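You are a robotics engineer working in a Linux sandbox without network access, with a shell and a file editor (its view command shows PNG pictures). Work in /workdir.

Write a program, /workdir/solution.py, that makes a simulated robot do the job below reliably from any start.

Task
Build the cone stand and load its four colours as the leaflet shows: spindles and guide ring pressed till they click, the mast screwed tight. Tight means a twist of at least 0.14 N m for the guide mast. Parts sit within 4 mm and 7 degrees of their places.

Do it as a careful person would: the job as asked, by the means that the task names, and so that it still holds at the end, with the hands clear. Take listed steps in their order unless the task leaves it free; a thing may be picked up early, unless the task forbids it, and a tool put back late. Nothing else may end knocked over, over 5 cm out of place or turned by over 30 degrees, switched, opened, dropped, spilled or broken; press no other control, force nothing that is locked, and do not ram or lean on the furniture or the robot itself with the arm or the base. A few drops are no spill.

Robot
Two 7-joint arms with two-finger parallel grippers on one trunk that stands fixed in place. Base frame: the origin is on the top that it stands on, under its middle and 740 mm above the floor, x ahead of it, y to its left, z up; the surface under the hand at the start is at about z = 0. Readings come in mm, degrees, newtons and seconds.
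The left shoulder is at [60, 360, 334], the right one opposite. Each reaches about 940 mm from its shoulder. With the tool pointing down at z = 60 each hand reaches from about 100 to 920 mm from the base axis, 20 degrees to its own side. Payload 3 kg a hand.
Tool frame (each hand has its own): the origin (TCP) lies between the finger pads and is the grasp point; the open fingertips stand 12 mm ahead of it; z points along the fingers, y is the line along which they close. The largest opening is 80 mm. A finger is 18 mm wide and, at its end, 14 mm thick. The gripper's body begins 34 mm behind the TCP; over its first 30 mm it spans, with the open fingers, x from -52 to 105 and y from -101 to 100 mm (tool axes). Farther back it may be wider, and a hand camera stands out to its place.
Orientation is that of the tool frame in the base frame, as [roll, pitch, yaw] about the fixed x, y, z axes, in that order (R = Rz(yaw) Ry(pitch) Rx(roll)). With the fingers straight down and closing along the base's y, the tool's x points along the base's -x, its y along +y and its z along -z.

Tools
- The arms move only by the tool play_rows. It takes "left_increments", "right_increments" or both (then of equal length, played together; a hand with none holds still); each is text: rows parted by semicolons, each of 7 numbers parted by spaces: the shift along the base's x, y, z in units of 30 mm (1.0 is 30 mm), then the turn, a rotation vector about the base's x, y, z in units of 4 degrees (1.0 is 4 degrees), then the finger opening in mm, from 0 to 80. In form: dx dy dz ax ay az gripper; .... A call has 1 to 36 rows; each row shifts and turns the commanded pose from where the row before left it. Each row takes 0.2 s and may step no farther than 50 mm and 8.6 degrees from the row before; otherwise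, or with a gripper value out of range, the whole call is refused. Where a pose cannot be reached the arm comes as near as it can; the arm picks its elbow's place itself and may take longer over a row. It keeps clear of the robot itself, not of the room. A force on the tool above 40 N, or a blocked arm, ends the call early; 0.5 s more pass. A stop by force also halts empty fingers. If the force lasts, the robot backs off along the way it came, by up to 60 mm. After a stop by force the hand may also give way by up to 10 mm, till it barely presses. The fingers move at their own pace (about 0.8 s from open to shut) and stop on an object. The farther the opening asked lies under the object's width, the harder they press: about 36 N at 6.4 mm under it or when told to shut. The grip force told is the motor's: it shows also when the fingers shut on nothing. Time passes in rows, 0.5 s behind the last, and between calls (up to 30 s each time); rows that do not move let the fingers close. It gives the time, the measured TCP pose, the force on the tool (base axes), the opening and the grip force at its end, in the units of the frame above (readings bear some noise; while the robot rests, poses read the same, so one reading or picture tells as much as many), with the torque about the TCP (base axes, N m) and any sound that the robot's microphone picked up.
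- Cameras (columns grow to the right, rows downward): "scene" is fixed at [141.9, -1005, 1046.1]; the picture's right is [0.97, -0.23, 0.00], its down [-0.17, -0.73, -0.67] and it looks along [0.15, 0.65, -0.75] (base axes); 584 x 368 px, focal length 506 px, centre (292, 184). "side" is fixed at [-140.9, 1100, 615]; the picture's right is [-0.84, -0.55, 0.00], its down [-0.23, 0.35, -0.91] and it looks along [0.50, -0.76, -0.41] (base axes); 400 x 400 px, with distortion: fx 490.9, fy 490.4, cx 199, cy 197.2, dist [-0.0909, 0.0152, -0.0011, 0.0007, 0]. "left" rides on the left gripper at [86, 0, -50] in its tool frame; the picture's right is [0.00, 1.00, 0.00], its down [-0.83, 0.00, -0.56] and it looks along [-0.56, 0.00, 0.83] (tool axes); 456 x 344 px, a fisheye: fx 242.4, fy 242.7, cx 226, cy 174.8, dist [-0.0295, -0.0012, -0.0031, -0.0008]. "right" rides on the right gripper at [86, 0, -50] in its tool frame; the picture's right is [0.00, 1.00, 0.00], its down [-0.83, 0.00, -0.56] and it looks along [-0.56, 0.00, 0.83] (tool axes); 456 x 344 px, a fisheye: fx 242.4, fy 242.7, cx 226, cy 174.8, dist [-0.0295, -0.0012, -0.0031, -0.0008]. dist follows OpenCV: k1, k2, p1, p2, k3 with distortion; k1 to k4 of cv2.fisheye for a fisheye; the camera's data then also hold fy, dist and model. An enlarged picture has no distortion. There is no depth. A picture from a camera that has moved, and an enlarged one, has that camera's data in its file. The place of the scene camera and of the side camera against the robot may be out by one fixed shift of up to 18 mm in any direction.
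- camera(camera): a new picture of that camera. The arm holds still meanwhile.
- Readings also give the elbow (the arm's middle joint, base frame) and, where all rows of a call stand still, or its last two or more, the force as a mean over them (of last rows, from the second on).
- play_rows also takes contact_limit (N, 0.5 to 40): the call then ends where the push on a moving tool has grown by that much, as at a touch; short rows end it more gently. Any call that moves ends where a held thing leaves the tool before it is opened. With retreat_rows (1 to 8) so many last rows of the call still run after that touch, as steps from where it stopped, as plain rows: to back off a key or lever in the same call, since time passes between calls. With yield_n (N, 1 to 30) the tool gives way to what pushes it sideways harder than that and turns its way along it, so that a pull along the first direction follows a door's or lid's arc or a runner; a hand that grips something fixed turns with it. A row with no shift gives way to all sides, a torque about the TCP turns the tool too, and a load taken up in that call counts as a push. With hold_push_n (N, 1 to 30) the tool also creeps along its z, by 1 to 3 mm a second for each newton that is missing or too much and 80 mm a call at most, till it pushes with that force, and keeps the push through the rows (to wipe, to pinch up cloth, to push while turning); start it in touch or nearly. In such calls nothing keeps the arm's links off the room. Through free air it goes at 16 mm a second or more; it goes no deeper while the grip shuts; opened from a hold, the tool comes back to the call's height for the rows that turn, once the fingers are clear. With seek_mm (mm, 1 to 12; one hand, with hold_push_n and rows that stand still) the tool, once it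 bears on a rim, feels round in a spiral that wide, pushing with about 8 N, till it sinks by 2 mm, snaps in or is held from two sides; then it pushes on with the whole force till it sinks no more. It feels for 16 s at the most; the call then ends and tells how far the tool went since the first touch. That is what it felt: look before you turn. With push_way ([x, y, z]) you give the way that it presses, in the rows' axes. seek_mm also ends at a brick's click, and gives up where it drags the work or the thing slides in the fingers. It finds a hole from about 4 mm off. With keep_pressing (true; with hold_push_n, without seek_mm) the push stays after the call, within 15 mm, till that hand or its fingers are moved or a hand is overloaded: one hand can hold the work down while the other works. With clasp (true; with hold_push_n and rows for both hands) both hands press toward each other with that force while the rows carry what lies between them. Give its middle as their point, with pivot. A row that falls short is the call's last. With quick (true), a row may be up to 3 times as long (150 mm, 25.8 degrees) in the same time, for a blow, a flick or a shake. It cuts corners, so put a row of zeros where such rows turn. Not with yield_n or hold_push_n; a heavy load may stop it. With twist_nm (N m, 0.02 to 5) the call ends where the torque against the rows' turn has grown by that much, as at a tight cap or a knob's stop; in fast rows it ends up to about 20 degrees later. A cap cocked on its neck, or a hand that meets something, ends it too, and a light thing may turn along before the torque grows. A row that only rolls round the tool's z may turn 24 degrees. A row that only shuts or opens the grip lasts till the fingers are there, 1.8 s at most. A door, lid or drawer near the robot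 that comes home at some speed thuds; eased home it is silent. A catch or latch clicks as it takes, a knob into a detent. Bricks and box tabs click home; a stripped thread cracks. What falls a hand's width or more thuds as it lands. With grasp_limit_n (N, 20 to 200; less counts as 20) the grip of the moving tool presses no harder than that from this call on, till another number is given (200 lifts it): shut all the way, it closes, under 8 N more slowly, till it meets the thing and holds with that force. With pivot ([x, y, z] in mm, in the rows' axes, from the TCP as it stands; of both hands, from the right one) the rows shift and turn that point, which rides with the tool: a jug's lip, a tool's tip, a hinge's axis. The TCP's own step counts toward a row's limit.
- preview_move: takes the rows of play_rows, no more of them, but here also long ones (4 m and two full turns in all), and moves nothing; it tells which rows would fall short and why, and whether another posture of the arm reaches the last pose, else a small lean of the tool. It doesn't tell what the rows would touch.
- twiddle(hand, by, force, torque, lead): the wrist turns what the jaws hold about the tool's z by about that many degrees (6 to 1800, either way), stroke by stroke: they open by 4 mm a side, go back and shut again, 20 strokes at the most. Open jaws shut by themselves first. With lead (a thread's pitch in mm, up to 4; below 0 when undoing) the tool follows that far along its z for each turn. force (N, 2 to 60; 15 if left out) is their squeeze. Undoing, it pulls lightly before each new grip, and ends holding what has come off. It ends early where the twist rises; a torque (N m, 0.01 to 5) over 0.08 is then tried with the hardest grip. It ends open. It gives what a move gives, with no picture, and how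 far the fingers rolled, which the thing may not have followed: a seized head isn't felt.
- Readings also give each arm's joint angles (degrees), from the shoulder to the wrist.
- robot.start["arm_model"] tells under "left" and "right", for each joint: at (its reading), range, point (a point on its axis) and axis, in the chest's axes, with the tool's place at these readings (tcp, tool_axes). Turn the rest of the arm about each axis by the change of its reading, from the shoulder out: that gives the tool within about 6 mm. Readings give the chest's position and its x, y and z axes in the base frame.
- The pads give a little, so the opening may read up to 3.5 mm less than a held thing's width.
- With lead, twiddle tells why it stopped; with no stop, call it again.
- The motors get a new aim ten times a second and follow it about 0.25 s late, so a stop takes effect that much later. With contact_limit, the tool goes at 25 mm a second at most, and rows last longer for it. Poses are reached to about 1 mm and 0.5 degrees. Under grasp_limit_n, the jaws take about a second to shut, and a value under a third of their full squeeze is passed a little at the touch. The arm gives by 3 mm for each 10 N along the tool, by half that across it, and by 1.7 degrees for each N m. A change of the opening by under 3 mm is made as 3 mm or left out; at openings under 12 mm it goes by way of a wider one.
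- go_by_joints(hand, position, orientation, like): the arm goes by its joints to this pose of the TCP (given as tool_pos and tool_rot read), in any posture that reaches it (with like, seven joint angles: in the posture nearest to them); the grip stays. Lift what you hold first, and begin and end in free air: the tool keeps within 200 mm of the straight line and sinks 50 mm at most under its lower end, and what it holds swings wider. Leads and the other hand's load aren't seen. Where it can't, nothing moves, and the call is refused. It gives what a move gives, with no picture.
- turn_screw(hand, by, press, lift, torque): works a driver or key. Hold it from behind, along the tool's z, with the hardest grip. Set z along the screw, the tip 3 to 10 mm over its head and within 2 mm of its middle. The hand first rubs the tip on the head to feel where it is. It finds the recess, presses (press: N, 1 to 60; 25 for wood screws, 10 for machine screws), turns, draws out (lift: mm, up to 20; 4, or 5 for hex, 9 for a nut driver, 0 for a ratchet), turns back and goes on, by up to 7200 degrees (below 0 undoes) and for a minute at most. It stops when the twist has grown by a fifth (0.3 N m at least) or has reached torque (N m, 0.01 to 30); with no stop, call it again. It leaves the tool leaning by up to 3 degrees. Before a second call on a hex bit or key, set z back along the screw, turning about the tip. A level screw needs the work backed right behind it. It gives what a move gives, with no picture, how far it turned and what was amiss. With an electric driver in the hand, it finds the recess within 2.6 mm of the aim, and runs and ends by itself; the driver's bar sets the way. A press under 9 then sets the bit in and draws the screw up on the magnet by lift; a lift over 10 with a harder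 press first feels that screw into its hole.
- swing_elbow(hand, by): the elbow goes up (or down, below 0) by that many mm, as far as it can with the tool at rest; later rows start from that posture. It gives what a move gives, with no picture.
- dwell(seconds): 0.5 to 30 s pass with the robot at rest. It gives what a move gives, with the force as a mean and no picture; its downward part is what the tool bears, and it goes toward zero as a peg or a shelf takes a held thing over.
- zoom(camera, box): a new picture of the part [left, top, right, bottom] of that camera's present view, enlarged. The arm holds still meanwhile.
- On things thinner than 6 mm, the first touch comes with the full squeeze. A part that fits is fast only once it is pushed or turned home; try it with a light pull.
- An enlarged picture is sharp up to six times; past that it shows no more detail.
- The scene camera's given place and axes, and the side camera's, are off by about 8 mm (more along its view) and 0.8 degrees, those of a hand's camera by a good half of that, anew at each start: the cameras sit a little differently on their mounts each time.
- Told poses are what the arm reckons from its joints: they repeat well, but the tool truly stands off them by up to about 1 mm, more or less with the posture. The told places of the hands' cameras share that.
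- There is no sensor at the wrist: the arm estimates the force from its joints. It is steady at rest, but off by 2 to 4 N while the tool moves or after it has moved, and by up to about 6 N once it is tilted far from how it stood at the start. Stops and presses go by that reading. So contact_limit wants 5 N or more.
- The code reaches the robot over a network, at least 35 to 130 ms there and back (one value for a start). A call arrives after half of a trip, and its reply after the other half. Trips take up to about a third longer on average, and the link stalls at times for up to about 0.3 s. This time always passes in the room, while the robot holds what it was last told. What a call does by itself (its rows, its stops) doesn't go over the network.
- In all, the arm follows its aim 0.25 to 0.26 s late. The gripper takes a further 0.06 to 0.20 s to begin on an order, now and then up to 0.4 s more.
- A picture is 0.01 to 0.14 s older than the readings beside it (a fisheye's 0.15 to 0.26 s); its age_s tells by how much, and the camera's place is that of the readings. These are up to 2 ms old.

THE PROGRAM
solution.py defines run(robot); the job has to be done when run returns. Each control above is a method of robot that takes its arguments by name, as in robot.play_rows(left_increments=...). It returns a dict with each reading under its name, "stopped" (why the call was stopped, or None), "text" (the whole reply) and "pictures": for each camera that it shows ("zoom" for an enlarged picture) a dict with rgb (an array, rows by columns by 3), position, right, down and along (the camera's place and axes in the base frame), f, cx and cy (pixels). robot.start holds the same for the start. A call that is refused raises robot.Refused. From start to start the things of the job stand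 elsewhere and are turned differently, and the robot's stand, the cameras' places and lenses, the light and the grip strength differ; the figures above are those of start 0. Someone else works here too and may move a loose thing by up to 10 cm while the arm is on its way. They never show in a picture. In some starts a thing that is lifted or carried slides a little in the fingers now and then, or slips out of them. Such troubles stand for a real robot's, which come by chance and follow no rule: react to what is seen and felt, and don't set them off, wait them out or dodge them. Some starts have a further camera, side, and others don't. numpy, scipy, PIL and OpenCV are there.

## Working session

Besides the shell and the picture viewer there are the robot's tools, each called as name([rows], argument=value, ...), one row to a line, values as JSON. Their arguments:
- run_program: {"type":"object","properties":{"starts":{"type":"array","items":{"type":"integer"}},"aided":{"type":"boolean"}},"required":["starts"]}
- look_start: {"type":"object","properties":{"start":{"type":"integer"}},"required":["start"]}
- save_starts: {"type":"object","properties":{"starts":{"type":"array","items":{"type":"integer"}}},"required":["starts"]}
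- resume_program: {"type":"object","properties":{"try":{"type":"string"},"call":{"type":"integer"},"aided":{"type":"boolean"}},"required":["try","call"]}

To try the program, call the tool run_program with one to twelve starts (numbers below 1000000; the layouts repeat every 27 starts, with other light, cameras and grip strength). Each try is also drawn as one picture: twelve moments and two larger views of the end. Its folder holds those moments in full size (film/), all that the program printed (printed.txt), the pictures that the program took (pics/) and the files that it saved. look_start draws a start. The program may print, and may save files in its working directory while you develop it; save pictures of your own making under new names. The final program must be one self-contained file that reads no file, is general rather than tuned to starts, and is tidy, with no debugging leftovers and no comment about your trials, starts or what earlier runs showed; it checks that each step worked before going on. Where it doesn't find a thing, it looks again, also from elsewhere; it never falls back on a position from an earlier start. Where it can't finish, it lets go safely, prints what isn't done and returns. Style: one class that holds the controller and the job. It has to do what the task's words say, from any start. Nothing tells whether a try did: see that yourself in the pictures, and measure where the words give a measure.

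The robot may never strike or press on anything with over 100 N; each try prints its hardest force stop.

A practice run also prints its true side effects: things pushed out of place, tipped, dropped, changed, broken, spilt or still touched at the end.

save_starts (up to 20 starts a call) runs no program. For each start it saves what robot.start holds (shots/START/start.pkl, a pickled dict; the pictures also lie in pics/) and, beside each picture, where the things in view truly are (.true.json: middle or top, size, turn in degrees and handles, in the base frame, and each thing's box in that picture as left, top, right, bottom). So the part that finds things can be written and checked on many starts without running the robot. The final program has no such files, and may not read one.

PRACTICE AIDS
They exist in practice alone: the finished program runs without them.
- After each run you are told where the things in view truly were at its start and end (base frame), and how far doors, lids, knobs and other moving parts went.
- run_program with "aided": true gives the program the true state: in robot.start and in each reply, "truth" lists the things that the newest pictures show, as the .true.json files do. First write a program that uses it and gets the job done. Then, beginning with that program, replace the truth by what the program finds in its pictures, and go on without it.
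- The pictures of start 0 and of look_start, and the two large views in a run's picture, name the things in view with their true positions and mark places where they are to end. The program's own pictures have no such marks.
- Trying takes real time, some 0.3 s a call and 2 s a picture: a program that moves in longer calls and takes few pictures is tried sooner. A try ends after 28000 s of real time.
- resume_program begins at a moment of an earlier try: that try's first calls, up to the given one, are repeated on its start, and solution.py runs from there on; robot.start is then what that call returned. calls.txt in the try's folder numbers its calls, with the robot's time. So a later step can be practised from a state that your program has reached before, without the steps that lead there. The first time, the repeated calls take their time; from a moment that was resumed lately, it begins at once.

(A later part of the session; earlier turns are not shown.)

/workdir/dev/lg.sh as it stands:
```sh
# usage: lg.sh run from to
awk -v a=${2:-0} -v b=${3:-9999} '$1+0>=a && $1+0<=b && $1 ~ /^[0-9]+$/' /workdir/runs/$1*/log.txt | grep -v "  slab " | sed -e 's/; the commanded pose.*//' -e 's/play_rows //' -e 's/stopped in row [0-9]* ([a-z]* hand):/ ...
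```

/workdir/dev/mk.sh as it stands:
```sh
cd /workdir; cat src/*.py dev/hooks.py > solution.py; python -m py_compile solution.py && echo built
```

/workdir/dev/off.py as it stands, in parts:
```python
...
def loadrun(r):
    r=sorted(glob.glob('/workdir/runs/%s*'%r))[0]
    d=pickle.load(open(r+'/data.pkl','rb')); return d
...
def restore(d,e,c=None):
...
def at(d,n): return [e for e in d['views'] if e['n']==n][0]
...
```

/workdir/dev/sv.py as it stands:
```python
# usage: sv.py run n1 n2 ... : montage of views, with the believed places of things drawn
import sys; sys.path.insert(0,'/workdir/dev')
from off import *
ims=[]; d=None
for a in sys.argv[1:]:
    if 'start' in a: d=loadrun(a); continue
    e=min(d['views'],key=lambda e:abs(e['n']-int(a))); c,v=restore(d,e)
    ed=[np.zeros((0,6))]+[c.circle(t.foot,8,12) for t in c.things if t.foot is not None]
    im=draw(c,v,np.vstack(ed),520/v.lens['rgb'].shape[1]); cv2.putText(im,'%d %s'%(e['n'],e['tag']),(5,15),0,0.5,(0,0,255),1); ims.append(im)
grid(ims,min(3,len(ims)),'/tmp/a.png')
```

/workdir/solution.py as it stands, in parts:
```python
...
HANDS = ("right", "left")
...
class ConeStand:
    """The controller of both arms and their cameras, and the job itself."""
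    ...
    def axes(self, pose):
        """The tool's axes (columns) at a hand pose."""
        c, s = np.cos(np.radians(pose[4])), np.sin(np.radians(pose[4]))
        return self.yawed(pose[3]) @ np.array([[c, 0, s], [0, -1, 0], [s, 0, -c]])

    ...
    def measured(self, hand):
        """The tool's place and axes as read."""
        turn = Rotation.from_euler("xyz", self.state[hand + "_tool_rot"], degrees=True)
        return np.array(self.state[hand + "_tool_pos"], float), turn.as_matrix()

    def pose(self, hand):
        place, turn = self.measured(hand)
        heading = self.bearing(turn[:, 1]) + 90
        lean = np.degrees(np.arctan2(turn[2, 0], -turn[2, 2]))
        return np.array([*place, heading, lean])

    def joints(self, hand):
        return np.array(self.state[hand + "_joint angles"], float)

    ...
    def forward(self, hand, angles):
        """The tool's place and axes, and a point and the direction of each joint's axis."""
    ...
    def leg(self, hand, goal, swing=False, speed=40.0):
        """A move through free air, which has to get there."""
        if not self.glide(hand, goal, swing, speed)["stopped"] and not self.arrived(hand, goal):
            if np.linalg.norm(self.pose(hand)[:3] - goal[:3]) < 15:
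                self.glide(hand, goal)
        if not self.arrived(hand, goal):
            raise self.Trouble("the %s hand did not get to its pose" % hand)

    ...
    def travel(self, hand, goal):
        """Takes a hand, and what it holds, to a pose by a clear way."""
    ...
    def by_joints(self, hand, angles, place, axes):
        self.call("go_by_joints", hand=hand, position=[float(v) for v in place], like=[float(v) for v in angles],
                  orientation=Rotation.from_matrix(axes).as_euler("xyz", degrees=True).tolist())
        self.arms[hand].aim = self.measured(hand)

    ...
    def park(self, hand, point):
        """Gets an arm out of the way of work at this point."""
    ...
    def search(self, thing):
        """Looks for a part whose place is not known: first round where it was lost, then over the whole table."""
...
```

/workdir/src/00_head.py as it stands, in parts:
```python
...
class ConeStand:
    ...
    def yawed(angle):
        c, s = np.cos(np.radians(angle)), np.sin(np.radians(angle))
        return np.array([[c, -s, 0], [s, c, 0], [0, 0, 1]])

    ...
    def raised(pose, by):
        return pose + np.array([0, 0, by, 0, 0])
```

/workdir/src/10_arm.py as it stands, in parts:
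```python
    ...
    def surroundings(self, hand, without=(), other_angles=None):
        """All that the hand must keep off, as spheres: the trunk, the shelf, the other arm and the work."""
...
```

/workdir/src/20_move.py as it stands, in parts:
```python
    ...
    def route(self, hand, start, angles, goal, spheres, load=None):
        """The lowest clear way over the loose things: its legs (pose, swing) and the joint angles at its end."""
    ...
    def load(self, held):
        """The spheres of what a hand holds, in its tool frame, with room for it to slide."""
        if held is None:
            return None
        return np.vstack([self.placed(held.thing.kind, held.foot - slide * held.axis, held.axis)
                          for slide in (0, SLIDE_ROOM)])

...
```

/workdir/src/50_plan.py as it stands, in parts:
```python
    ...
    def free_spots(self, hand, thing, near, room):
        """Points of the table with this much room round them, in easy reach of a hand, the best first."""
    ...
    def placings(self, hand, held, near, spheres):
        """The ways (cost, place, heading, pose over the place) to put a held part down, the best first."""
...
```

View /workdir/runs/023_start14/film.png

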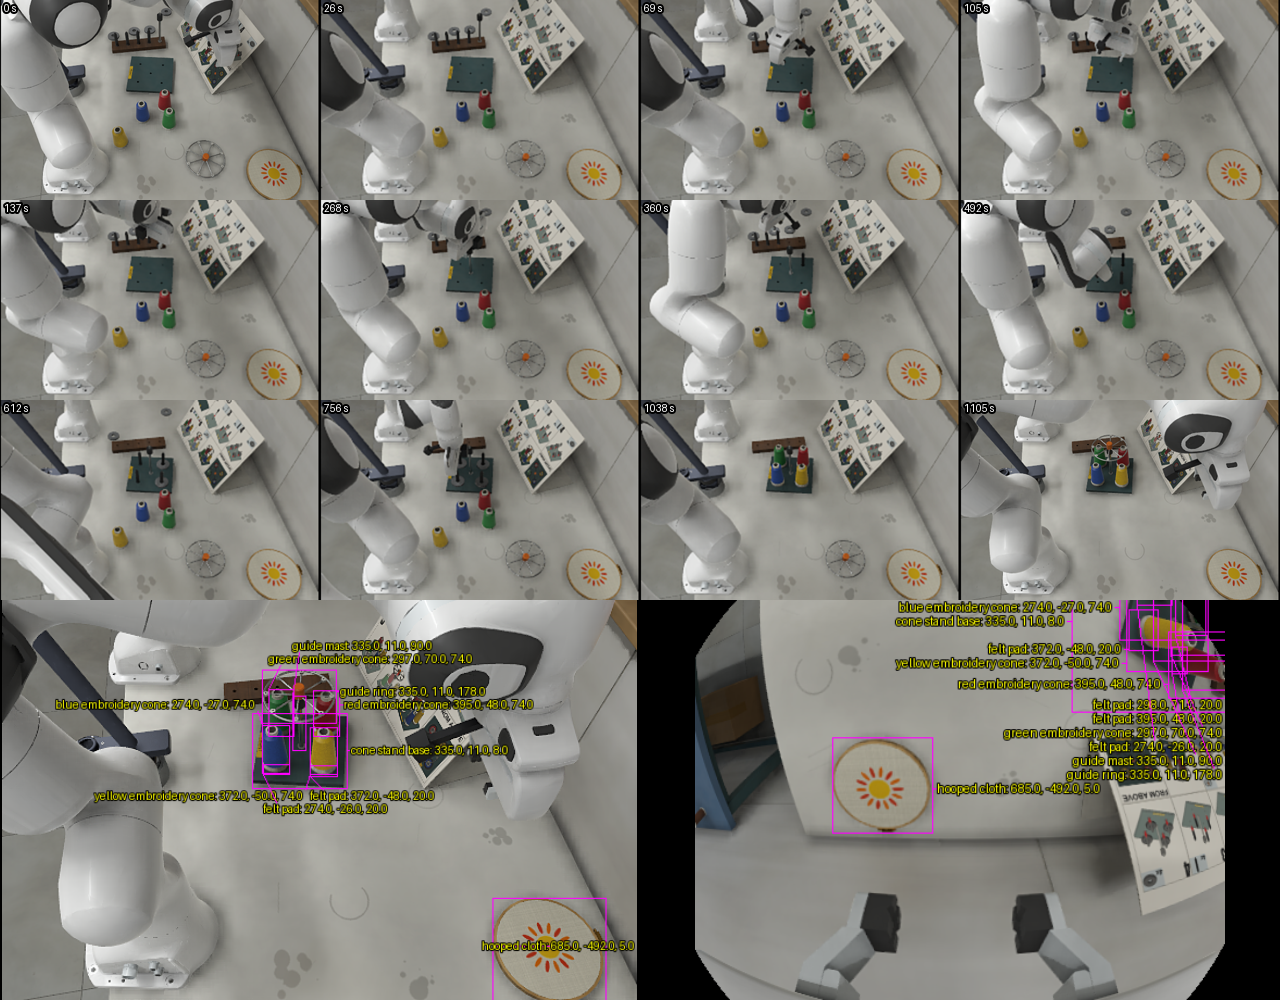

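```bash
cd /workdir; cat src/*.py > /tmp/base.py; cat > /tmp/ex.py <<'E'

import re
def run(robot):
    c = ConeStand(robot); out=[]
    for hand in HANDS:
        x, y = c.pose(hand)[:2]
        c.leg(hand, np.array([min(x, 440), y, 360, 180, 0]))
    c.park('right', np.array([179.,-284,0]))
    c.travel('left', np.array([280.,-120,300,110,0]))
    def prev(x,y,heading,lean):
        p=c.pose('left'); goal=np.array([x,y,260,heading,lean])
        turn=Rotation.from_matrix(c.axes(goal)@c.measured('left')[1].T).as_rotvec(degrees=True)
        rows=['%f %f %f %f %f %f 66'%(*((goal[:3]-p[:3])/30),*(turn/4))]+['0 0 -1 0 0 0 66']*8
        r=robot.preview_move(left_increments=';'.join(rows))
        return r['text']
    first=True
    for f in (-20,33,70):
        a=np.array([f,-12,-75-f,112,0,70,0.]); c.by_joints('right',a,*c.forward('right',a)[:2])
        out.append('facing %d %s'%(f,c.joints('right')))
        for x in (150,180,210,250,300):
            line=[]
            for y in (-180,-230,-280,-330):
                t=prev(x,y,105,0)
                if first or (x,y)==(180,-280): out.append(t); first=False
                m=re.search(r'row (\d+): ([^;]*); short by ([\d.]+)',t)
                line.append('   ok    ' if not m else '%4d %s'%(260-30*(int(m.group(1))-1)+float(m.group(3)),m.group(2)[-4:]))
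            out.append('x %d: '%x+' | '.join(line))
    open('log.txt','w').write('\n'.join(out))
E
cat /tmp/base.py /tmp/ex.py > solution.py; echo "import os" >> solution.py
```

```text
(no output)
```

run_program(starts=[14], aided=true)

```text
start 14: the program ran to its end; ended at 31 s after 70 calls; force stops 0; side effects: none; picture: runs/024_start14/film.png
truly, at the start (base frame, mm): cone stand base middle [335.0, 12.0, 8.0], turned -103.0 degrees; felt pad middle [295.0, 301.0, 5.0], turned -92.0 degrees; red embroidery cone middle [365.0, -157.0, 50.0], turned -84.0 degrees; felt pad middle [192.0, 284.0, 5.0], turned -96.0 degrees; yellow embroidery cone middle [179.0, -284.0, 50.0], turned -126.0 degrees; felt pad middle [373.0, 299.0, 5.0], turned -90.0 degrees; green embroidery cone middle [367.0, -239.0, 50.0], turned -69.0 degrees; felt pad middle [478.0, 419.0, 5.0], turned -59.0 degrees; blue embroidery cone middle [273.0, -193.0, 50.0], turned -101.0 degrees; cone spindle middle [206.0, 201.0, 52.0], turned -92.0 degrees; cone spindle middle [255.0, 199.0, 52.0], turned -92.0 degrees; cone spindle middle [305.0, 197.0, 52.0], turned -92.0 degrees; cone spindle middle [355.0, 195.0, 52.0], turned -92.0 degrees; guide mast middle [405.0, 193.0, 95.0], turned -92.0 degrees; guide ring middle [468.0, -398.0, 13.0], turned -83.0 degrees; cone stand leaflet middle [632.0, 87.0, 133.0], turned -82.0 degrees
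truly, at the end (base frame, mm): cone stand base middle [335.0, 12.0, 8.0], turned -103.0 degrees; felt pad middle [295.0, 301.0, 5.0], turned -92.0 degrees; red embroidery cone middle [365.0, -157.0, 50.0], turned -84.0 degrees; felt pad middle [192.0, 284.0, 5.0], turned -96.0 degrees; yellow embroidery cone middle [179.0, -284.0, 50.0], turned -126.0 degrees; felt pad middle [373.0, 299.0, 5.0], turned -90.0 degrees; green embroidery cone middle [367.0, -239.0, 50.0], turned -69.0 degrees; felt pad middle [478.0, 419.0, 5.0], turned -59.0 degrees; blue embroidery cone middle [273.0, -193.0, 50.0], turned -101.0 degrees; cone spindle middle [206.0, 201.0, 52.0], turned -92.0 degrees; cone spindle middle [255.0, 199.0, 52.0], turned -92.0 degrees; cone spindle middle [305.0, 197.0, 52.0], turned -92.0 degrees; cone spindle middle [355.0, 195.0, 52.0], turned -92.0 degrees; guide mast middle [405.0, 193.0, 95.0], turned -92.0 degrees; guide ring middle [468.0, -398.0, 13.0], turned -83.0 degrees; spindle block middle [305.0, 197.0, 10.0], turned -92.0 degrees
```

```bash
cd /workdir; cut -c1-900 runs/024*/log.txt
```

```text
facing -20 [-21.2 -11.6 -53.9 112.    0.5  70.1  -0.6]
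left hand would fall short: row 1, 2, 3, 4, 5 (row 1: the arm would meet the other arm; short by 30.0 mm and 1.0 degrees; another posture of the arm reaches the last pose)
x 150:  290  arm |  347  arm |  385  arm |  423  arm
left hand would fall short: row 1, 2, 3, 4, 5, 6, 7, 8, 9 (row 1: the arm would meet the other arm; short by 104.0 mm and 3.0 degrees; no clear posture reaches the last pose from here)
x 180:  277  arm |  327  arm |  364  arm |  405  arm
x 210:    ok     |  306  arm |  344  arm |  384  arm
x 250:    ok     |  267  arm |  302  arm |  330  arm
x 300:    ok     |    ok     |    ok     |    ok    
facing 33 [  32.1  -12.8 -106.9  111.9   -0.7   70.1    0.5]
x 150:    ok     |  287  arm |  319  arm |  352  arm
left hand would fall short: row 1, 2, 3, 4, 5, 6, 7, 8, 9 (row 1: the arm would meet the other arm; short by 32.0 mm and 1.0 degrees; no clear posture reaches the last pose from here)
x 180:    ok     |  119 body |  292  arm |  324  arm
x 210:    ok     |    ok     |  119 body |  300  arm
x 250:    ok     |    ok     |    ok     |  119 body
x 300:    ok     |    ok     |    ok     |    ok    
facing 70 [  64.   -12.9 -138.5  112.1   -1.5   69.9    1. ]
x 150:    ok     |  119 body |  295  arm |  350  arm
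left hand would fall short: row 1, 2, 3, 4, 5, 6, 7, 8, 9 (row 1: the arm would meet the other arm; short by 28.0 mm and 1.0 degrees; no clear posture reaches the last pose from here)
x 180:    ok     |  119 body |  288  arm |  338  arm
x 210:    ok     |    ok     |  276  arm |  324  arm
x 250:    ok     |    ok     |    ok     |  307  arm
x 300:    ok     |    ok     |    ok     |    ok    
```

```bash
cd /workdir; sh dev/mk.sh; for s in 4 13; do echo == $s; W=170 sh dev/lg.sh 022_start$s 60 260 | head -52; done
```

```text
built
== 4
 75 cal right [-5.5 2.4 -2.6 -0. -0.3 -0.3] [368.7 7. -19.2]
 75 GRIP guide mast [406.2 175.1 9. ] right 231 0 148 c0 t=142
 81 close [415.8 180.5 9. ] 0.80 true-est [-0.8 -0.5 0. ] tilt 0/0
 85 picked 23.5 42.1
 88 hold mast [ -0.1 0.3 150.4] 0.3 0.71 true-est [-0.7 -0.6 -0.3] tilt 0/0 w 23.5 42.0
 88 to plate [0. 0.] 0.0 [235.8 0.3]
 90 DROP guide mast [372.2 17.4 137.4]
 91 ! right t=170 [372.8 18.1 287.6] F [-0.8, 0.0, -0.1] T [-0.01, -0.05, 0.21] w 79.9 0.0 heard: thud
 92 TROUBLE lose the guide mast slipped out of the right hand fit 0.71
107 FOUND guide mast [350.5 23.3 34.9] [-0.02, -0.99, -0.14] None 0.64 true-est [-0.5 0.9 -2.2] tilt 92/98
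107 GRIP guide mast [350.5 23.3 34.9] [-0.02, -0.99, -0.14] right -91 12 148 c11 t=190
113 close [350.2 25.7 34.9] 0.59 true-est [ 0.5 -1.5 -2.2] tilt 92/98
117 picked 23.1 42.4
120 hold mast [-142.4 -0. -38.6] 105.1 0.67 true-est [ 0.7 -2.3 -0.1] tilt 92/93 w 23.1 41.9
120 TROUBLE choose_placing there is nowhere to put the guide mast fit 0.67
123 hold mast [-141.1 -0.2 -38.2] 104.5 0.66 true-est [ 0.9 -0.2 -0.6] tilt 92/92 w 23.1 41.8
123 TROUBLE choose_placing there is nowhere to put the guide mast fit 0.66
126 hold mast [-142.6 0.4 -36.4] 104.2 0.65 true-est [ 1.1 -1.9 0.4] tilt 92/92 w 23.1 41.9
126 TROUBLE choose_placing there is nowhere to put the guide mast fit 0.65
129 hold mast [-143. 0.5 -39.2] 105.6 0.68 true-est [ 0.6 -2.4 0.6] tilt 92/93 w 23.1 42.6
129 TROUBLE choose_placing there is nowhere to put the guide mast fit 0.68
132 hold mast [-142.3 -0. -40.3] 105.8 0.69 true-est [ 0.6 -2.1 -1. ] tilt 92/94 w 23.1 42.2
132 TROUBLE choose_placing there is nowhere to put the guide mast fit 0.69
135 hold mast [-142.2 0.7 -39.9] 105.9 0.66 true-est [ 1.2 -1.7 -0.6] tilt 92/94 w 23.1 42.1
135 TROUBLE choose_placing there is nowhere to put the guide mast fit 0.66
136 hold mast [-142.3 0.6 -39.6] 105.8 0.67 true-est [ 1.2 -1.8 -0.5] tilt 92/94 w 23.1 42.1
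136 TROUBLE choose_placing there is nowhere to put the guide mast fit 0.67
137 hold mast [-142.1 0.6 -39.1] 105.4 0.66 true-est [ 1.1 -1.4 -0.6] tilt 92/93 w 23.1 42.1
137 TROUBLE choose_placing there is nowhere to put the guide mast fit 0.66
138 hold mast [-141.7 0.6 -38.7] 105.2 0.67 true-est [ 1.1 -0.9 -0.6] tilt 92/93 w 23.1 42.1
138 TROUBLE choose_placing there is nowhere to put the guide mast fit 0.67
139 hold mast [-141.9 0.6 -38.4] 105.1 0.69 true-est [ 1.1 -1. -0.4] tilt 92/93 w 23.1 42.1
139 TROUBLE choose_placing there is nowhere to put the guide mast fit 0.69
140 hold mast [-141.9 0.6 -38.4] 105.1 0.66 true-est [ 1.1 -1. -0.4] tilt 92/93 w 23.1 42.1
140 TROUBLE choose_placing there is nowhere to put the guide mast fit 0.66
140 TROUBLE persist too many attempts at one step fit 0.66
140 GAVE UP guide mast too many attempts at one step
140 TROUBLE choose_placing there is nowhere to put the guide mast fit 0.66
141 ! right t=250 [ 343.7 -123.8 17.2] F [-1.3, -0.6, -1.0] T [0.1, -0.1, 0.26] w 23.1 42.1 TOUCH
146 cpu 29.915244033999997 real 236.861567735672 t 260.6
== 13
 75 cal right [ 3.6 -1.7 -5.2 -0.4 0. 0.2] [373.4 13.2 6.1]
 75 GRIP guide mast [461.5 193.3 9. ] right 238 0 148 c0 t=137
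 81 close [463.2 197.8 9. ] 0.78 true-est [0.8 0.2 0. ] tilt 0/0
 85 picked 23.6 30.6
 88 hold mast [ 1.5 -0.5 151.1] -0.7 0.71 true-est [0.1 1.1 0.3] tilt 0/0 w 23.6 30.7
 88 to plate [0. 0.] 0.0 [231.1 -0.7]
 90 DROP guide mast [413.5 86.5 138. ]
 91 ! right t=164 [412.6 87. 288.6] F [2.8, -1.1, -0.5] T [0.22, 0.27, -0.13] w 80.2 0.1 heard: thud
 92 ! dwell right t=166 [412.6 87. 288.6] F [2.5, -0.8, -0.6] T [0.2, 0.24, -0.12] w 80.2 0.0 heard: thud
 92 TROUBLE lose the guide mast slipped out of the right hand fit 0.71
114 FOUND guide mast [409.8 100.6 33.7] [-0.12, 0.99, -0.06] None 0.56 true-est [-1.1 1.3 -3.1] tilt 90/94
114 GRIP guide mast [409.8 100.6 33.7] [-0.12, 0.99, -0.06] left 262 0 148 c41 t=209
120 close [408.7 100.3 33.7] 0.78 true-est [-0.6 1.5 -3.1] tilt 90/94
124 picked 23.2 30.8
127 hold mast [145.4 -0. 9.3] -87.2 0.65 true-est [-0.4 2. 3. ] tilt 90/87 w 23.2 31.2
127 to table [297. 500.5] 88.7 [240. 1.5]
133 hold mast [143.5 -0.4 4.6] -89.4 0.65 true-est [-0.9 0.1 0.9] tilt 92/91 w 23.2 30.5
135 ! left t=254 [368.1 624.2 14.7] F [-0.1, 0.6, -1.7] T [0.01, -0.2, 0.01] w 23.2 31.0 TOUCH
135 set down [296.5 499.9 8.3]
137 GRIP guide mast [296.5 499.9 8.8] [0.5, 0.86, 0.02] left 240 42 148 c40 t=258
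141 close [295.6 500.1 8.8] 0.76 true-est [-1.6 1. 0.3] tilt 89/89
145 picked 23.6 31.2
148 hold mast [106.6 -0.8 106.4] -47.1 0.80 true-est [-1.9 0.9 0.7] tilt 89/89 w 23.6 30.8
148 to block [-100. 0.] 0.0 [476.6 -47.1]
156 hold mast [106.8 1. 106.9] -46.4 0.71 true-est [-0.7 0. 0.4] tilt 0/1 w 23.6 30.8
156 to table [254. 575.] 88.7 [180. 42.3]
164 hold mast [105.8 -0.6 105. ] -46.6 0.81 true-est [-2. 1.1 -0.7] tilt 89/89 w 23.6 30.7
166 ! left t=311 [402.4 575.9 16.7] F [2.1, -0.9, 0.4] T [0.01, -0.04, 0.01] w 23.6 30.3 TOUCH
166 set down [253.5 575.4 9.5]
168 GRIP guide mast [253.5 575.4 8.8] [1.0, -0.0, 0.03] left 180 22 85 c20 t=314
176 close [252.8 578.5 8.8] 0.60 true-est [-0.8 -0. 0. ] tilt 89/89
180 picked 9.5 30.6
183 hold mast [75.3 -1.2 41.5] -67.7 0.71 true-est [-1.7 1.4 4.4] tilt 89/90 w 9.5 31.0
183 to table [454. 575.] 88.7 [180. 21.]
191 hold mast [75.7 -1.1 39.7] -66.0 0.73 true-est [-1.6 1.1 0.1] tilt 88/87 w 9.5 31.0
193 set down [453.6 575.1 8.7]
195 GRIP guide mast [453.6 575.1 8.8] [1.0, 0.0, 0.03] left 180 32 148 c0 t=359
203 close [453.5 575.6 8.8] 0.63 true-est [-1.4 0.5 0. ] tilt 89/89
207 picked 23.2 31.1
210 hold mast [122.1 -0.3 86.3] -56.8 0.76 true-est [-1.8 0.7 0.4] tilt 89/89 w 23.2 31.1
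210 to table [447. 500.5] 88.7 [240. 31.9]
217 hold mast [122. -0.8 89.8] -55.6 0.74 true-est [-1.2 0.6 0.4] tilt 88/88 w 23.2 31.1
219 set down [447.3 499.9 8.4]
221 GRIP guide mast [447.3 499.9 8.8] [0.5, 0.87, 0.02] left 60 32 148 c14 t=401
229 close [450.2 498.1 8.8] 0.64 true-est [-2.4 2.5 0.3] tilt 89/89
233 picked 23.6 30.8
236 hold mast [-127.6 0.9 -72.9] 121.4 0.70 true-est [-0.8 1.4 -1.2] tilt 89/89 w 23.6 30.4
236 to table [533. 649.5] 88.7 [240. 32.7]
243 hold mast [-130.8 -1. -67.3] 119.8 0.74 true-est [-1.5 0. 3.6] tilt 88/87 w 23.6 30.9
245 set down [532.9 650.1 8.1]
247 GRIP guide mast [532.9 650.1 8.8] [-0.5, -0.87, 0.02] left 60 32 148 c13 t=452
255 close [533.4 648.3 8.8] 0.67 true-est [-1. 0.9 0.3] tilt 89/89
```

```bash
cd /workdir; for s in 3 9 12; do echo == $s; W=150 sh dev/lg.sh 022_start$s 60 900 | awk '/DROP (spindle|guide mast)/{p=1} p{print} /seat fit/{p=0}' | grep -vE " (close|picked|set down|pressed) |  ! |dwell|lose" | head -64; done
```

```text
== 3
218 DROP spindle [311.6 -56. 139. ]
271 FOUND spindle [310.9 -58.1 5. ] [0.0, 0.0, 1.0] plate 0.48 true-est [ 1.1 -0.9 1. ] tilt 0/0
271 GRIP spindle [310.9 -58.1 5. ] left 199 -12 56 c8 t=573
282 ! left t=596 [312.7 -58.8 62.3] F [0.2, 6.4, 22.7] T [0.04, 0.23, 0.15] w 13.3 35.2 heard: snap
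284 off pose left [-0.1 0.9 -8.1 0. 0. ] [1.4, 1.2, -2.6] [ 64.3 10.8 -4.2 140.4 -23.5 28.5 99.3]
287 seat fit [ 0.1 -0.1 0.5] 0.72 true-est [ 1. -0. 0.] tilt 0/0
== 9
 96 DROP guide mast [358.9 -19.3 138.7]
 97 ! right t=171 [358.9 -18.6 292.5] F [-1.1, -0.4, 1.0] T [-0.01, -0.1, -0.12] w 79.6 0.0 heard: thud
113 FOUND guide mast [358.2 -20.2 4. ] [0.0, 0.0, 1.0] plate 0.37 true-est [-0.2 1.2 5. ] tilt 0/0
113 GRIP guide mast [358.2 -20.2 4. ] left 132 0 148 c0 t=189
130 ! left t=240 [361.2 -22.8 155.9] F [-0.2, 0.0, 2.3] T [0.06, -0.14, 0.06] w 23.3 36.5 TOUCH
131 ! twiddle left t=259 [357.6 -19.2 154.9] F [-1.0, -0.6, 0.5] T [-0.05, -0.24, -0.02] w 37.6 0.0 fingers rolled: 360.0
132 ! twiddle left t=320 [357.7 -18.8 152.6] F [1.0, 0.4, 1.4] T [-0.15, 0.05, -0.13] w 37.6 0.0 fingers rolled: 920.0
134 ! twiddle left t=356 [357.8 -18.6 157.3] F [-0.8, -1.2, 0.3] T [-0.02, -0.25, 0.02] w 37.4 0.1 fingers rolled: 184.0 | stopped: the twist at the w
138 seat fit [-0.2 -0.1 -0.2] 0.71 true-est [-0.7 1. 0. ] tilt 0/0
152 DROP spindle [417.5 48. 139.3]
153 ! left t=382 [418. 48.9 198.8] F [-1.2, -1.4, 0.7] T [0.12, -0.21, -0.18] w 80.1 0.1 heard: thud
171 FOUND spindle [433.6 42.1 29.3] [0.89, -0.33, -0.31] None 0.67 true-est [-2. 0.9 1.6] tilt 109/108
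171 GRIP spindle [433.6 42.1 29.3] [0.89, -0.33, -0.31] left 159 12 66 c31 t=406
184 hold spindle [65.1 -0.2 -0.8] -95.9 0.76 true-est [-0.9 0.6 1.1] tilt 108/108 w 12.8 36.3
184 TROUBLE choose_placing there is nowhere to put the spindle fit 0.76
187 hold spindle [65. -0.4 -0.6] -96.1 0.76 true-est [-1.2 1.1 1.2] tilt 108/108 w 12.8 36.4
187 to table [498. 525.] 91.3 [180. -4.8]
193 hold spindle [65.1 -0. 0.2] -95.9 0.76 true-est [-2.3 0.9 0.8] tilt 91/91 w 12.8 36.2
197 GRIP spindle [498.2 525.5 8.7] [1.0, -0.0, -0.02] left 180 42 66 c50 t=458
208 hold spindle [44.5 -0.2 52.8] -49.1 0.83 true-est [-1.8 1.1 0.9] tilt 91/91 w 12.8 35.9
208 to block [-100. 0.] 0.0 [496.7 -49.1]
216 hold spindle [46. 0.8 53.8] -49.5 0.81 true-est [-0.8 1.4 -0.4] tilt 1/0 w 12.8 36.7
217 pin hole [ 0.9 -0.2 0. ] tip 0.79 [46.5 1.2 53.3]
225 GRIP spindle [479.2 169.1 10. ] right 211 12 56 c0 t=503
248 hold spindle [-12.9 -0.8 59.2] 11.8 0.84 true-est [-2.3 0.8 0.6] tilt 0/0 w 13.2 35.8
248 to plate [50. 50.] 0.0 [176.1 11.8]
254 hold spindle [-11.5 -0.9 59.9] 10.3 0.81 true-est [-1.8 1.5 0.9] tilt 0/1 w 13.2 35.5
255 pin hole [-0.2 0.8 0. ] tip 0.81 [-12. -0.6 59.8]
259 ! right t=569 [412.2 28.2 64.7] F [-2.9, -7.8, 19.5] T [0.01, -0.08, -0.08] w 13.2 35.7 heard: snap
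261 off pose right [-1.7 0.4 -8.1 0.1 0. ] [-1.3, 0.6, -0.1] [ 47.2 17.5 -0.9 127.8 12.4 41.9 40.6]
264 seat fit [-0.5 0.6 0.8] 0.77 true-est [-0.5 1.6 0. ] tilt 0/0
279 DROP spindle [412. 37.5 139.3]
298 FOUND spindle [237.2 111.6 10.2] [0.57, 0.82, -0.03] None 0.78 true-est [-0.1 0.9 -1. ] tilt 91/92
298 GRIP spindle [237.2 111.6 10.2] [0.57, 0.82, -0.03] right 235 -22 56 c12 t=628
312 hold spindle [ 53.6 -0.3 -14.8] -115.3 0.72 true-est [0.3 2.2 0.6] tilt 91/93 w 12.8 36.0
312 to table [ 498. -425.] 91.3 [180. -24.]
318 hold spindle [ 51.9 -1. -14.8] -116.7 0.77 true-est [0.8 1.1 1.1] tilt 89/93 w 12.8 36.1
322 GRIP spindle [ 498.1 -425.6 8.7] [1.0, 0.0, -0.02] right 180 42 56 c40 t=681
333 hold spindle [36.1 -0.5 45.9] -48.3 0.85 true-est [-0.5 1. 1.1] tilt 91/90 w 12.8 36.0
333 to block [-50. 0.] 0.0 [317.6 -48.3]
341 hold spindle [34. 0.7 48.8] -44.4 0.88 true-est [ 1.5 -0.8 -0.9] tilt 1/4 w 12.8 35.8
342 pin hole [-0.9 0.3 0. ] tip 0.75 [35.3 1.6 47.3]
345 ! right t=722 [438.8 176.2 78.8] F [-1.4, -0.9, 3.7] T [-0.07, -0.29, -0.26] w 12.8 35.7 TOUCH
349 ! right t=726 [439.7 176.5 79.2] F [-0.5, -1.5, 2.9] T [0.04, -0.28, -0.25] w 12.8 35.9 TOUCH
353 ! right t=730 [439.5 177.4 79.3] F [-2.0, -2.0, 3.1] T [0.08, -0.26, -0.3] w 12.8 36.2 TOUCH
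359 GRIP spindle [432.3 180.1 10. ] left 513 12 56 c0 t=739
380 hold spindle [-11.5 -0.2 59.5] 10.5 0.78 true-est [-0.8 1.7 1. ] tilt 1/1 w 13.2 35.8
380 to plate [ 50. -50.] 0.0 [86.8 10.5]
386 hold spindle [-11.8 0.7 59.9] 10.4 0.82 true-est [0.2 2.3 1.2] tilt 2/0 w 13.2 35.8
387 pin hole [-0.1 -0.3 0. ] tip 0.78 [-12.1 1. 59.9]
393 ! left t=805 [405.3 -73.5 64.8] F [-6.2, 3.4, 21.4] T [0.02, 0.15, 0.11] w 13.2 36.3 heard: snap
395 off pose left [ 0.5 2.1 -8.7 0. 0. ] [-1.2, 0.0, 1.0] [ 39.5 22.5 13.6 120.2 -16.5 47. -28.5]
398 seat fit [ 0.2 -0.2 0. ] 0.76 true-est [0.2 1.4 0. ] tilt 0/0
== 12
153 DROP spindle [349.4 -2.4 139.8]
154 ! right t=376 [350.7 -4.9 199.5] F [1.2, -0.4, 0.1] T [-0.21, 0.07, 0.17] w 80.0 0.1 heard: thud
171 FOUND spindle [351.5 -10.5 24.4] [0.23, -0.97, -0.04] None 0.59 true-est [ 0.9 -0.7 0.4] tilt 91/92
171 GRIP spindle [351.5 -10.5 24.4] [0.23, -0.97, -0.04] left 103 12 56 c26 t=400
190 hold spindle [52.4 -1.4 19.5] -78.2 0.81 true-est [0.7 3.4 1.4] tilt 91/90 w 12.8 34.1
190 to table [498. 475.] 91.3 [180. 13.1]
196 hold spindle [54.1 -0.7 19.9] -78.1 0.83 true-est [-0.9 0.3 1.4] tilt 92/91 w 12.8 35.2
200 GRIP spindle [497.8 474.6 8.7] [1.0, 0.0, -0.02] left 180 42 56 c40 t=476
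211 hold spindle [36.3 -0.8 47. ] -47.7 0.88 true-est [0.3 1.2 1.9] tilt 91/90 w 12.8 35.3
211 to block [-100. 0.] 0.0 [447.6 -47.7]
219 hold spindle [36.2 -0.4 47.1] -48.2 0.83 true-est [0. 2. 0.4] tilt 1/0 w 12.8 35.1
220 pin hole [0.6 0. 0. ] tip 0.79 [36.5 -0.5 46.8]
225 ! left t=517 [406.5 198.1 78.7] F [1.3, 2.5, 3.1] T [-0.16, 0.01, -0.12] w 12.8 34.6 TOUCH
228 ! left t=521 [407.9 198.7 78.5] F [0.8, 0.7, 0.9] T [-0.1, 0.22, -0.07] w 12.8 35.0 TOUCH
232 ! left t=525 [406.5 199.7 78.5] F [0.5, 1.6, 3.7] T [-0.13, 0.04, -0.02] w 12.8 35.2 TOUCH
235 ! left t=528 [405.6 199.4 78.6] F [0.3, 2.8, 2.4] T [-0.19, 0.07, -0.02] w 12.8 34.9 TOUCH
238 ! left t=531 [405.2 198.2 78.6] F [1.4, 1.6, 3.3] T [-0.04, 0.12, -0.23] w 12.8 35.1 TOUCH
245 GRIP spindle [404.5 187.6 10. ] right 237 12 56 c0 t=541
266 hold spindle [-11.5 1.3 59.5] 11.0 0.87 true-est [ 0.8 -1.6 0.6] tilt 1/1 w 13.3 34.6
266 to plate [ 50. -50.] 0.0 [171.6 11. ]
272 hold spindle [-11.1 0.4 60.7] 10.4 0.84 true-est [-1. -0.3 1.4] tilt 1/0 w 13.3 34.9
273 pin hole [-0.3 0.4 0. ] tip 0.81 [-11.2 -0. 60.7]
278 ! right t=605 [347. -44.3 73.9] F [-1.8, 0.7, 0.9] T [-0.43, -0.31, 0.07] w 13.3 34.8 TOUCH
279 ! right t=608 [347.3 -45.3 64.9] F [-2.8, -5.2, 21.8] T [-0.57, 0.06, 0.14] w 13.3 35.1 heard: snap
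281 off pose right [-0.3 1.1 -7. -0.1 -0.6] [0.1, -0.3, -1.0] [ 52. 4.7 -5.9 147. 15.7 35.2 41. ]
284 seat fit [-0.3 0.6 1.2] 0.78 true-est [ 0.5 -0.3 0. ] tilt 0/0
302 DROP spindle [263.3 88.1 139.9]
303 ! right t=644 [264.4 89.3 199.1] F [0.2, -0.2, -1.5] T [-0.25, -0.06, -0.11] w 79.5 0.0 heard: thud
335 FOUND spindle [263.2 88. 14.9] [0.0, 0.0, 1.0] None 0.41 true-est [0.8 1. 0.1] tilt 0/0
335 GRIP spindle [263.2 88. 14.9] left 240 12 56 c13 t=709
348 hold spindle [-13.2 0.6 58.1] 12.1 0.87 true-est [ 0.6 -0.1 0.3] tilt 1/0 w 13.3 35.1
348 to plate [-50. 50.] 0.0 [-8.2 12.1]
355 hold spindle [-14.5 1.4 57.6] 11.9 0.88 true-est [2.5 1.2 0.8] tilt 0/0 w 13.3 34.7
356 pin hole [ 0.2 -0.5 0. ] tip 0.89 [-14.5 1.3 57.6]
360 ! left t=758 [263.6 67.6 63.9] F [1.9, 4.2, 19.7] T [-0.5, 0.12, -0.11] w 13.3 34.9 heard: snap
362 off pose left [ 0.8 -0.6 -5.5 -0.5 -0.5] [0.9, 1.8, 1.1] [ 66.3 -7.7 -15.4 166.4 -39.8 15.8 -99.6]
365 seat fit [-0.7 0.4 -1.3] 0.88 true-est [1.4 1.1 0. ] tilt 0/0
382 DROP spindle [248.2 -26.9 139.7]
383 ! left t=795 [250. -17.8 198.4] F [1.0, 1.9, 1.4] T [-0.24, 0.23, -0.1] w 79.8 0.0 heard: thud
385 ! left t=798 [250.3 -17.7 218.4] F [2.0, 2.0, -1.7] T [-0.11, 0.32, -0.1] w 79.8 0.1 heard: thud
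624 TROUBLE search the spindle was not found fit 0.34
624 GAVE UP spindle the spindle was not found
627 cpu 175.716788404 real 1231.2839648723602 t 1242.4
```

```bash
cd /workdir; cat > dev/t19.py <<'E'
import sys,itertools; sys.path.insert(0,'dev')
from off import *
d=loadrun(sys.argv[1]); e=at(d,int(sys.argv[2])); c,v=restore(d,e); hand=e['hand']
held=c.arms[hand].held; held.thing=[t for t in c.things if t.name==held.thing.name and t.foot is None][0]
c.arms[hand].opening=0
pose=c.pose(hand); sp=c.surroundings(hand); print(pose,held.foot,c.joints(hand),c.slabs)
print([(t.name,t.foot) for t in c.things if t.foot is not None])
print(len(c.free_spots(hand,held.thing,pose,106)))
for cost,place,heading,over in c.placings(hand,held,pose,sp):
    print(round(cost),place.slab,np.array(place.point),over,c.route(hand,pose,c.joints(hand),over,sp,c.load(held))[0] is not None)
E
python dev/t19.py 022_start4 139; python dev/t19.py 022_start13 156
```

```text
[ 343.9 -123.9  214.2  268.6   12.2] [-141.71    0.56  -38.67] [ 49.  -15.7  -6.2 153.4 -13.2  51.7 -36.4] {'table': array([0., 0., 0.]), 'plate': array([368.65,   7.05, -19.22]), 'block': array([317.21, 194.1 , 171.87]), 'sheet': array([541.38,  43.41,   3.52])}
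[('spindle', array([366.7 , 187.03,  10.  ])), ('spindle', array([317.21, 194.1 ,  10.  ])), ('spindle', array([267.71, 201.17,  10.  ])), ('spindle', array([218.21, 208.25,  10.  ])), ('felt pad', array([377.72, 412.44,   0.  ])), ('felt pad', array([296.42, 378.37,   0.  ])), ('felt pad', array([438.06, 298.73,   0.  ])), ('felt pad', array([298.32, 288.02,   0.  ])), ('red cone', array([ 396.1 , -179.49,    0.  ])), ('yellow cone', array([ 310.35, -263.52,    0.  ])), ('green cone', array([ 431.82, -271.76,    0.  ])), ('blue cone', array([ 295.77, -171.21,    0.  ])), ('guide ring', array([ 269.51, -424.32,    0.  ]))]
12
[462.9  202.8  202.6  116.55 -47.2 ] [106.61  -0.84 106.43] [ 89.8 -42.9 -81.8 166.   16.8  -5.1 -79.9] {'table': array([0., 0., 0.]), 'plate': array([373.36,  13.24,   6.14]), 'block': array([ 666.78, -270.1 ,  240.37]), 'sheet': array([574.94,   8.75,   3.29])}
[('spindle', array([ 691.5 , -226.63,   10.  ])), ('spindle', array([ 666.78, -270.1 ,   10.  ])), ('spindle', array([ 642.06, -313.56,   10.  ])), ('spindle', array([ 617.34, -357.02,   10.  ])), ('felt pad', array([176.02, 243.18,   0.  ])), ('felt pad', array([266.02, 306.28,   0.  ])), ('felt pad', array([427.91, 392.04,   0.  ])), ('felt pad', array([426.68, 290.94,   0.  ])), ('red cone', array([ 405.28, -167.85,    0.  ])), ('yellow cone', array([ 250.53, -268.63,    0.  ])), ('green cone', array([ 373.94, -263.13,    0.  ])), ('blue cone', array([ 204.77, -114.56,    0.  ])), ('guide ring', array([ 368.12, -418.52,    0.  ]))]
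9
301 table [254. 575.] [404.38 575.84 109.72 180.    41.56] True
301 table [454. 575.] [604.38 575.84 109.72 180.    41.56] True
301 table [497.   500.52] [571.46 631.17 109.72 240.    41.56] True
301 table [383.   500.52] [307.09 630.33 109.72 300.    41.56] True
301 table [297.   649.48] [372.91 519.67 109.72 120.    41.56] True
302 table [583.   649.48] [508.54 518.83 109.72  60.    41.56] True
```

```bash
cd /workdir; cat >> dev/t19.py <<'E'
part=G['PARTS'][held.thing.kind]; (height,tilt),half=part['lying'],86
for spot in c.free_spots(hand,held.thing,pose,half+20):
    r=[]
    for heading in range(0,360,30):
        outward=-c.yawed(heading)[:,0]
        again=np.array([*(spot+(148-half)*outward)[:2],height+12,heading,42.])
        r.append(c.cost(hand,held.thing,c.raised(again,100),again,sp,46)[0])
    print(spot[:2],np.round(r))
E
python dev/t19.py 022_start4 139 | tail -12; W=170 sh dev/lg.sh 022_start11 75 330 | grep -vE " (picked|pressed) |dwell" | head -70
```

```text
[ 540. -475.] [inf  1.  1.  1.  1.  0.  0.  1.  1.  1.  1.  1.]
[ 540. -525.] [inf  1.  1.  1.  1.  0.  0.  1.  1.  1.  1. inf]
[ 490. -575.] [inf  1.  1.  1.  0.  0.  0.  1.  1.  1.  1. inf]
[ 490. -525.] [inf  1.  1.  1.  0.  0.  0.  1.  1.  1.  1. inf]
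[ 540. -575.] [inf  1.  1.  1.  1.  0.  0.  1.  1.  1.  1. inf]
[ 540. -425.] [inf inf  1.  1.  1.  0.  0.  0.  1. inf inf inf]
[ 490. -475.] [inf  1.  1.  1.  1.  0.  0.  1.  1.  1.  1.  0.]
[ 440. -575.] [inf  1.  1.  1.  0.  0.  0.  1.  1.  1.  1. inf]
[ 490. -425.] [inf inf  1.  1.  1.  0.  0.  0. inf inf inf inf]
[ 540. -375.] [inf inf  1.  1.  1.  0.  0.  3. inf inf inf inf]
[ 440. -525.] [inf  1.  1.  1.  0.  0.  0.  1.  1.  1.  4. inf]
[ 390. -575.] [inf  1.  1.  1.  0.  0.  0.  1.  1.  2. 20. inf]
 78 cal right [ 0.3 -0.2 -5.4 0.4 0.4 0.1] [331.9 10. -11.1]
 78 GRIP guide mast [471.7 212.7 9. ] right 235 0 148 c0 t=143
 84 close [470.6 209.5 9. ] 0.78 true-est [-0.6 -0.5 0. ] tilt 0/0
 91 hold mast [ 2.3 0.2 151.8] -1.0 0.70 true-est [-0.2 0.1 0.1] tilt 0/1 w 23.5 38.4
 91 to plate [0. 0.] 0.0 [228.9 -1. ]
 93 DROP guide mast [394.9 99.6 139. ]
 94 ! right t=171 [394.5 99.3 289.9] F [0.9, 0.5, 1.6] T [0.01, 0.04, 0.04] w 79.8 0.0 heard: thud
 95 TROUBLE lose the guide mast slipped out of the right hand fit 0.70
116 FOUND guide mast [400.9 124.8 48.9] [-0.06, 0.97, -0.24] None 0.53 true-est [-0.5 1.9 0.8] tilt 103/104
116 GRIP guide mast [400.9 124.8 48.9] [-0.06, 0.97, -0.24] left 244 42 148 c57 t=215
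123 close [401.7 125.7 48.9] 0.68 true-est [-0.9 1.1 0.8] tilt 103/104
128 TROUBLE grasp the fingers missed the guide mast fit 0.68
129 GRIP guide mast [401.7 125.7 48.9] [-0.07, 0.97, -0.24] left 409 0 148 c90 t=247
137 close [399.5 123.6 48.9] 0.72 true-est [-0.8 2. 0.8] tilt 104/104
139 ! left t=274 [394.4 266.1 59.2] F [0.4, -0.2, 3.0] T [0.06, -0.14, -0.25] w 56.1 0.0 TOUCH
139 TROUBLE grasp the left hand met something on its way down to the guide mast fit 0.72
140 GRIP guide mast [399.5 123.6 48.9] [-0.04, 0.97, -0.24] left 243 42 148 c105 t=278
147 close [400.3 125.2 48.9] 0.68 true-est [-1.2 0.5 0.8] tilt 104/104
152 TROUBLE grasp the fingers missed the guide mast fit 0.68
153 GRIP guide mast [400.3 125.2 48.9] [-0.05, 0.97, -0.24] left 408 0 148 c139 t=306
160 close [397.9 123.1 48.9] 0.71 true-est [-0.5 2.5 0.8] tilt 104/104
162 ! left t=333 [395.4 265.8 59.6] F [0.3, -0.5, 2.1] T [0.05, -0.3, -0.19] w 56.4 0.1 TOUCH
162 TROUBLE grasp the left hand met something on its way down to the guide mast fit 0.71
163 GRIP guide mast [397.9 123.1 48.9] [-0.03, 0.97, -0.24] left 242 42 148 c153 t=336
164 off pose left [-2.1 0.3 -0.3 0. 0. ] [-0.7, -0.6, 1.7] [ 17. -24.2 -1.4 163.8 -1. 40.4 -115.7]
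170 close [398.7 125.1 48.9] 0.69 true-est [-0.8 0.5 0.8] tilt 104/104
177 hold mast [127.8 -1.2 79.6] -61.6 0.58 true-est [-2. -0.2 13.4] tilt 108/104 w 23.2 37.6
177 to block [100. 0.] 0.0 [100.5 -61.6]
185 hold mast [136.2 0.4 67.7] -66.7 0.65 true-est [-1.2 5.9 -1.9] tilt 4/5 w 23.2 37.9
185 to table [404. 575.] 88.7 [180. 22.]
193 hold mast [138.8 -0.5 61.9] -68.1 0.80 true-est [-2.4 1.2 1.1] tilt 88/90 w 23.2 38.0
195 set down [404.4 576.7 8.9]
197 GRIP guide mast [404.4 576.7 8.8] [1.0, -0.0, 0.02] left 180 42 148 c40 t=397
201 close [402.3 578.9 8.8] 0.66 true-est [-1.3 0.4 0.9] tilt 89/89
208 hold mast [106.9 -0.7 105.4] -47.3 0.81 true-est [-1.1 0.7 0.9] tilt 89/89 w 23.2 38.2
208 to block [100. 0.] 0.0 [130.5 -47.3]
216 hold mast [107.7 -0.1 106.3] -47.2 0.79 true-est [-0.1 1.4 0.2] tilt 0/0 w 23.2 38.0
216 to block [100. 0.] 0.0 [144.7 -47.2]
224 hold mast [107.9 -0.3 106.1] -47.5 0.78 true-est [-0.3 1.4 0.7] tilt 0/0 w 23.2 38.7
225 TROUBLE sight_pin the guide mast's tip or its hole is not clear fit 0.72
228 hold mast [107.8 -0.6 105.8] -47.6 0.76 true-est [ 0.2 1.5 -0.1] tilt 0/0 w 23.2 37.6
228 to block [100. 0.] 0.0 [174.7 -47.6]
234 hold mast [108.1 -0.9 105.5] -47.2 0.79 true-est [0.4 1.2 0.4] tilt 1/0 w 23.2 37.8
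235 TROUBLE sight_pin the guide mast's tip or its hole is not clear fit 0.66
238 hold mast [108. -1. 105.6] -47.2 0.77 true-est [0.2 0.8 0.2] tilt 1/0 w 23.2 37.6
238 to block [100. 0.] 0.0 [114.7 -47.2]
244 hold mast [107.5 -0.2 106.5] -47.2 0.80 true-est [0.5 1. 0.1] tilt 0/0 w 23.2 37.5
245 TROUBLE sight_pin the guide mast's tip or its hole is not clear fit 0.73
248 hold mast [107.3 -0.2 106.9] -47.0 0.80 true-est [ 0.5 0.6 -0.1] tilt 0/0 w 23.2 38.2
248 to block [100. 0.] 0.0 [144.7 -47. ]
254 hold mast [108.3 -0.6 105.8] -47.7 0.77 true-est [-0.2 0.8 0.4] tilt 0/1 w 23.2 38.2
255 TROUBLE sight_pin the guide mast's tip or its hole is not clear fit 0.72
258 hold mast [107.4 -0.9 105.9] -47.6 0.76 true-est [0.2 1.8 0.1] tilt 0/1 w 23.2 37.9
258 to block [100. 0.] 0.0 [174.7 -47.6]
264 hold mast [107.8 -0.9 105.8] -47.0 0.79 true-est [0.7 1.6 0.2] tilt 1/1 w 23.2 37.9
265 TROUBLE sight_pin the guide mast's tip or its hole is not clear fit 0.66
268 hold mast [108. -0.8 106. ] -47.3 0.76 true-est [ 0.7 0.5 -0.3] tilt 1/0 w 23.2 38.4
268 to block [100. 0.] 0.0 [ 84.7 -47.3]
274 hold mast [107.8 0.2 107.3] -46.8 0.76 true-est [-0.8 0.7 0.7] tilt 1/1 w 23.2 38.0
275 TROUBLE sight_pin the guide mast's tip or its hole is not clear fit 0.68
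276 TROUBLE persist too many attempts at one step fit 0.68
276 GAVE UP guide mast too many attempts at one step
276 TROUBLE choose_placing there is nowhere to put the guide mast fit 0.68
277 ! left t=534 [ 625.2 -311.1 151.5] F [1.6, -0.5, 2.3] T [0.48, -0.1, -0.22] w 23.2 37.7 TOUCH
281 cpu 75.87817836400001 real 548.2037997245789 t 543.6
```

```bash
cd /workdir; python dev/sv.py 022_start11 122 123 137 177 224 225; grep -n "twiddle\|play_rows" runs/022_start11/calls.txt | sed -n '1p'; sed -n '124,129p' runs/022_start11/calls.txt | cut -c1-250
```

```text
1:1 1.8 s play_rows
124 233.2 s play_rows
125 237.7 s play_rows
126 238.8 s play_rows
127 240.1 s dwell
128 241.3 s play_rows
129 246.7 s play_rows
```

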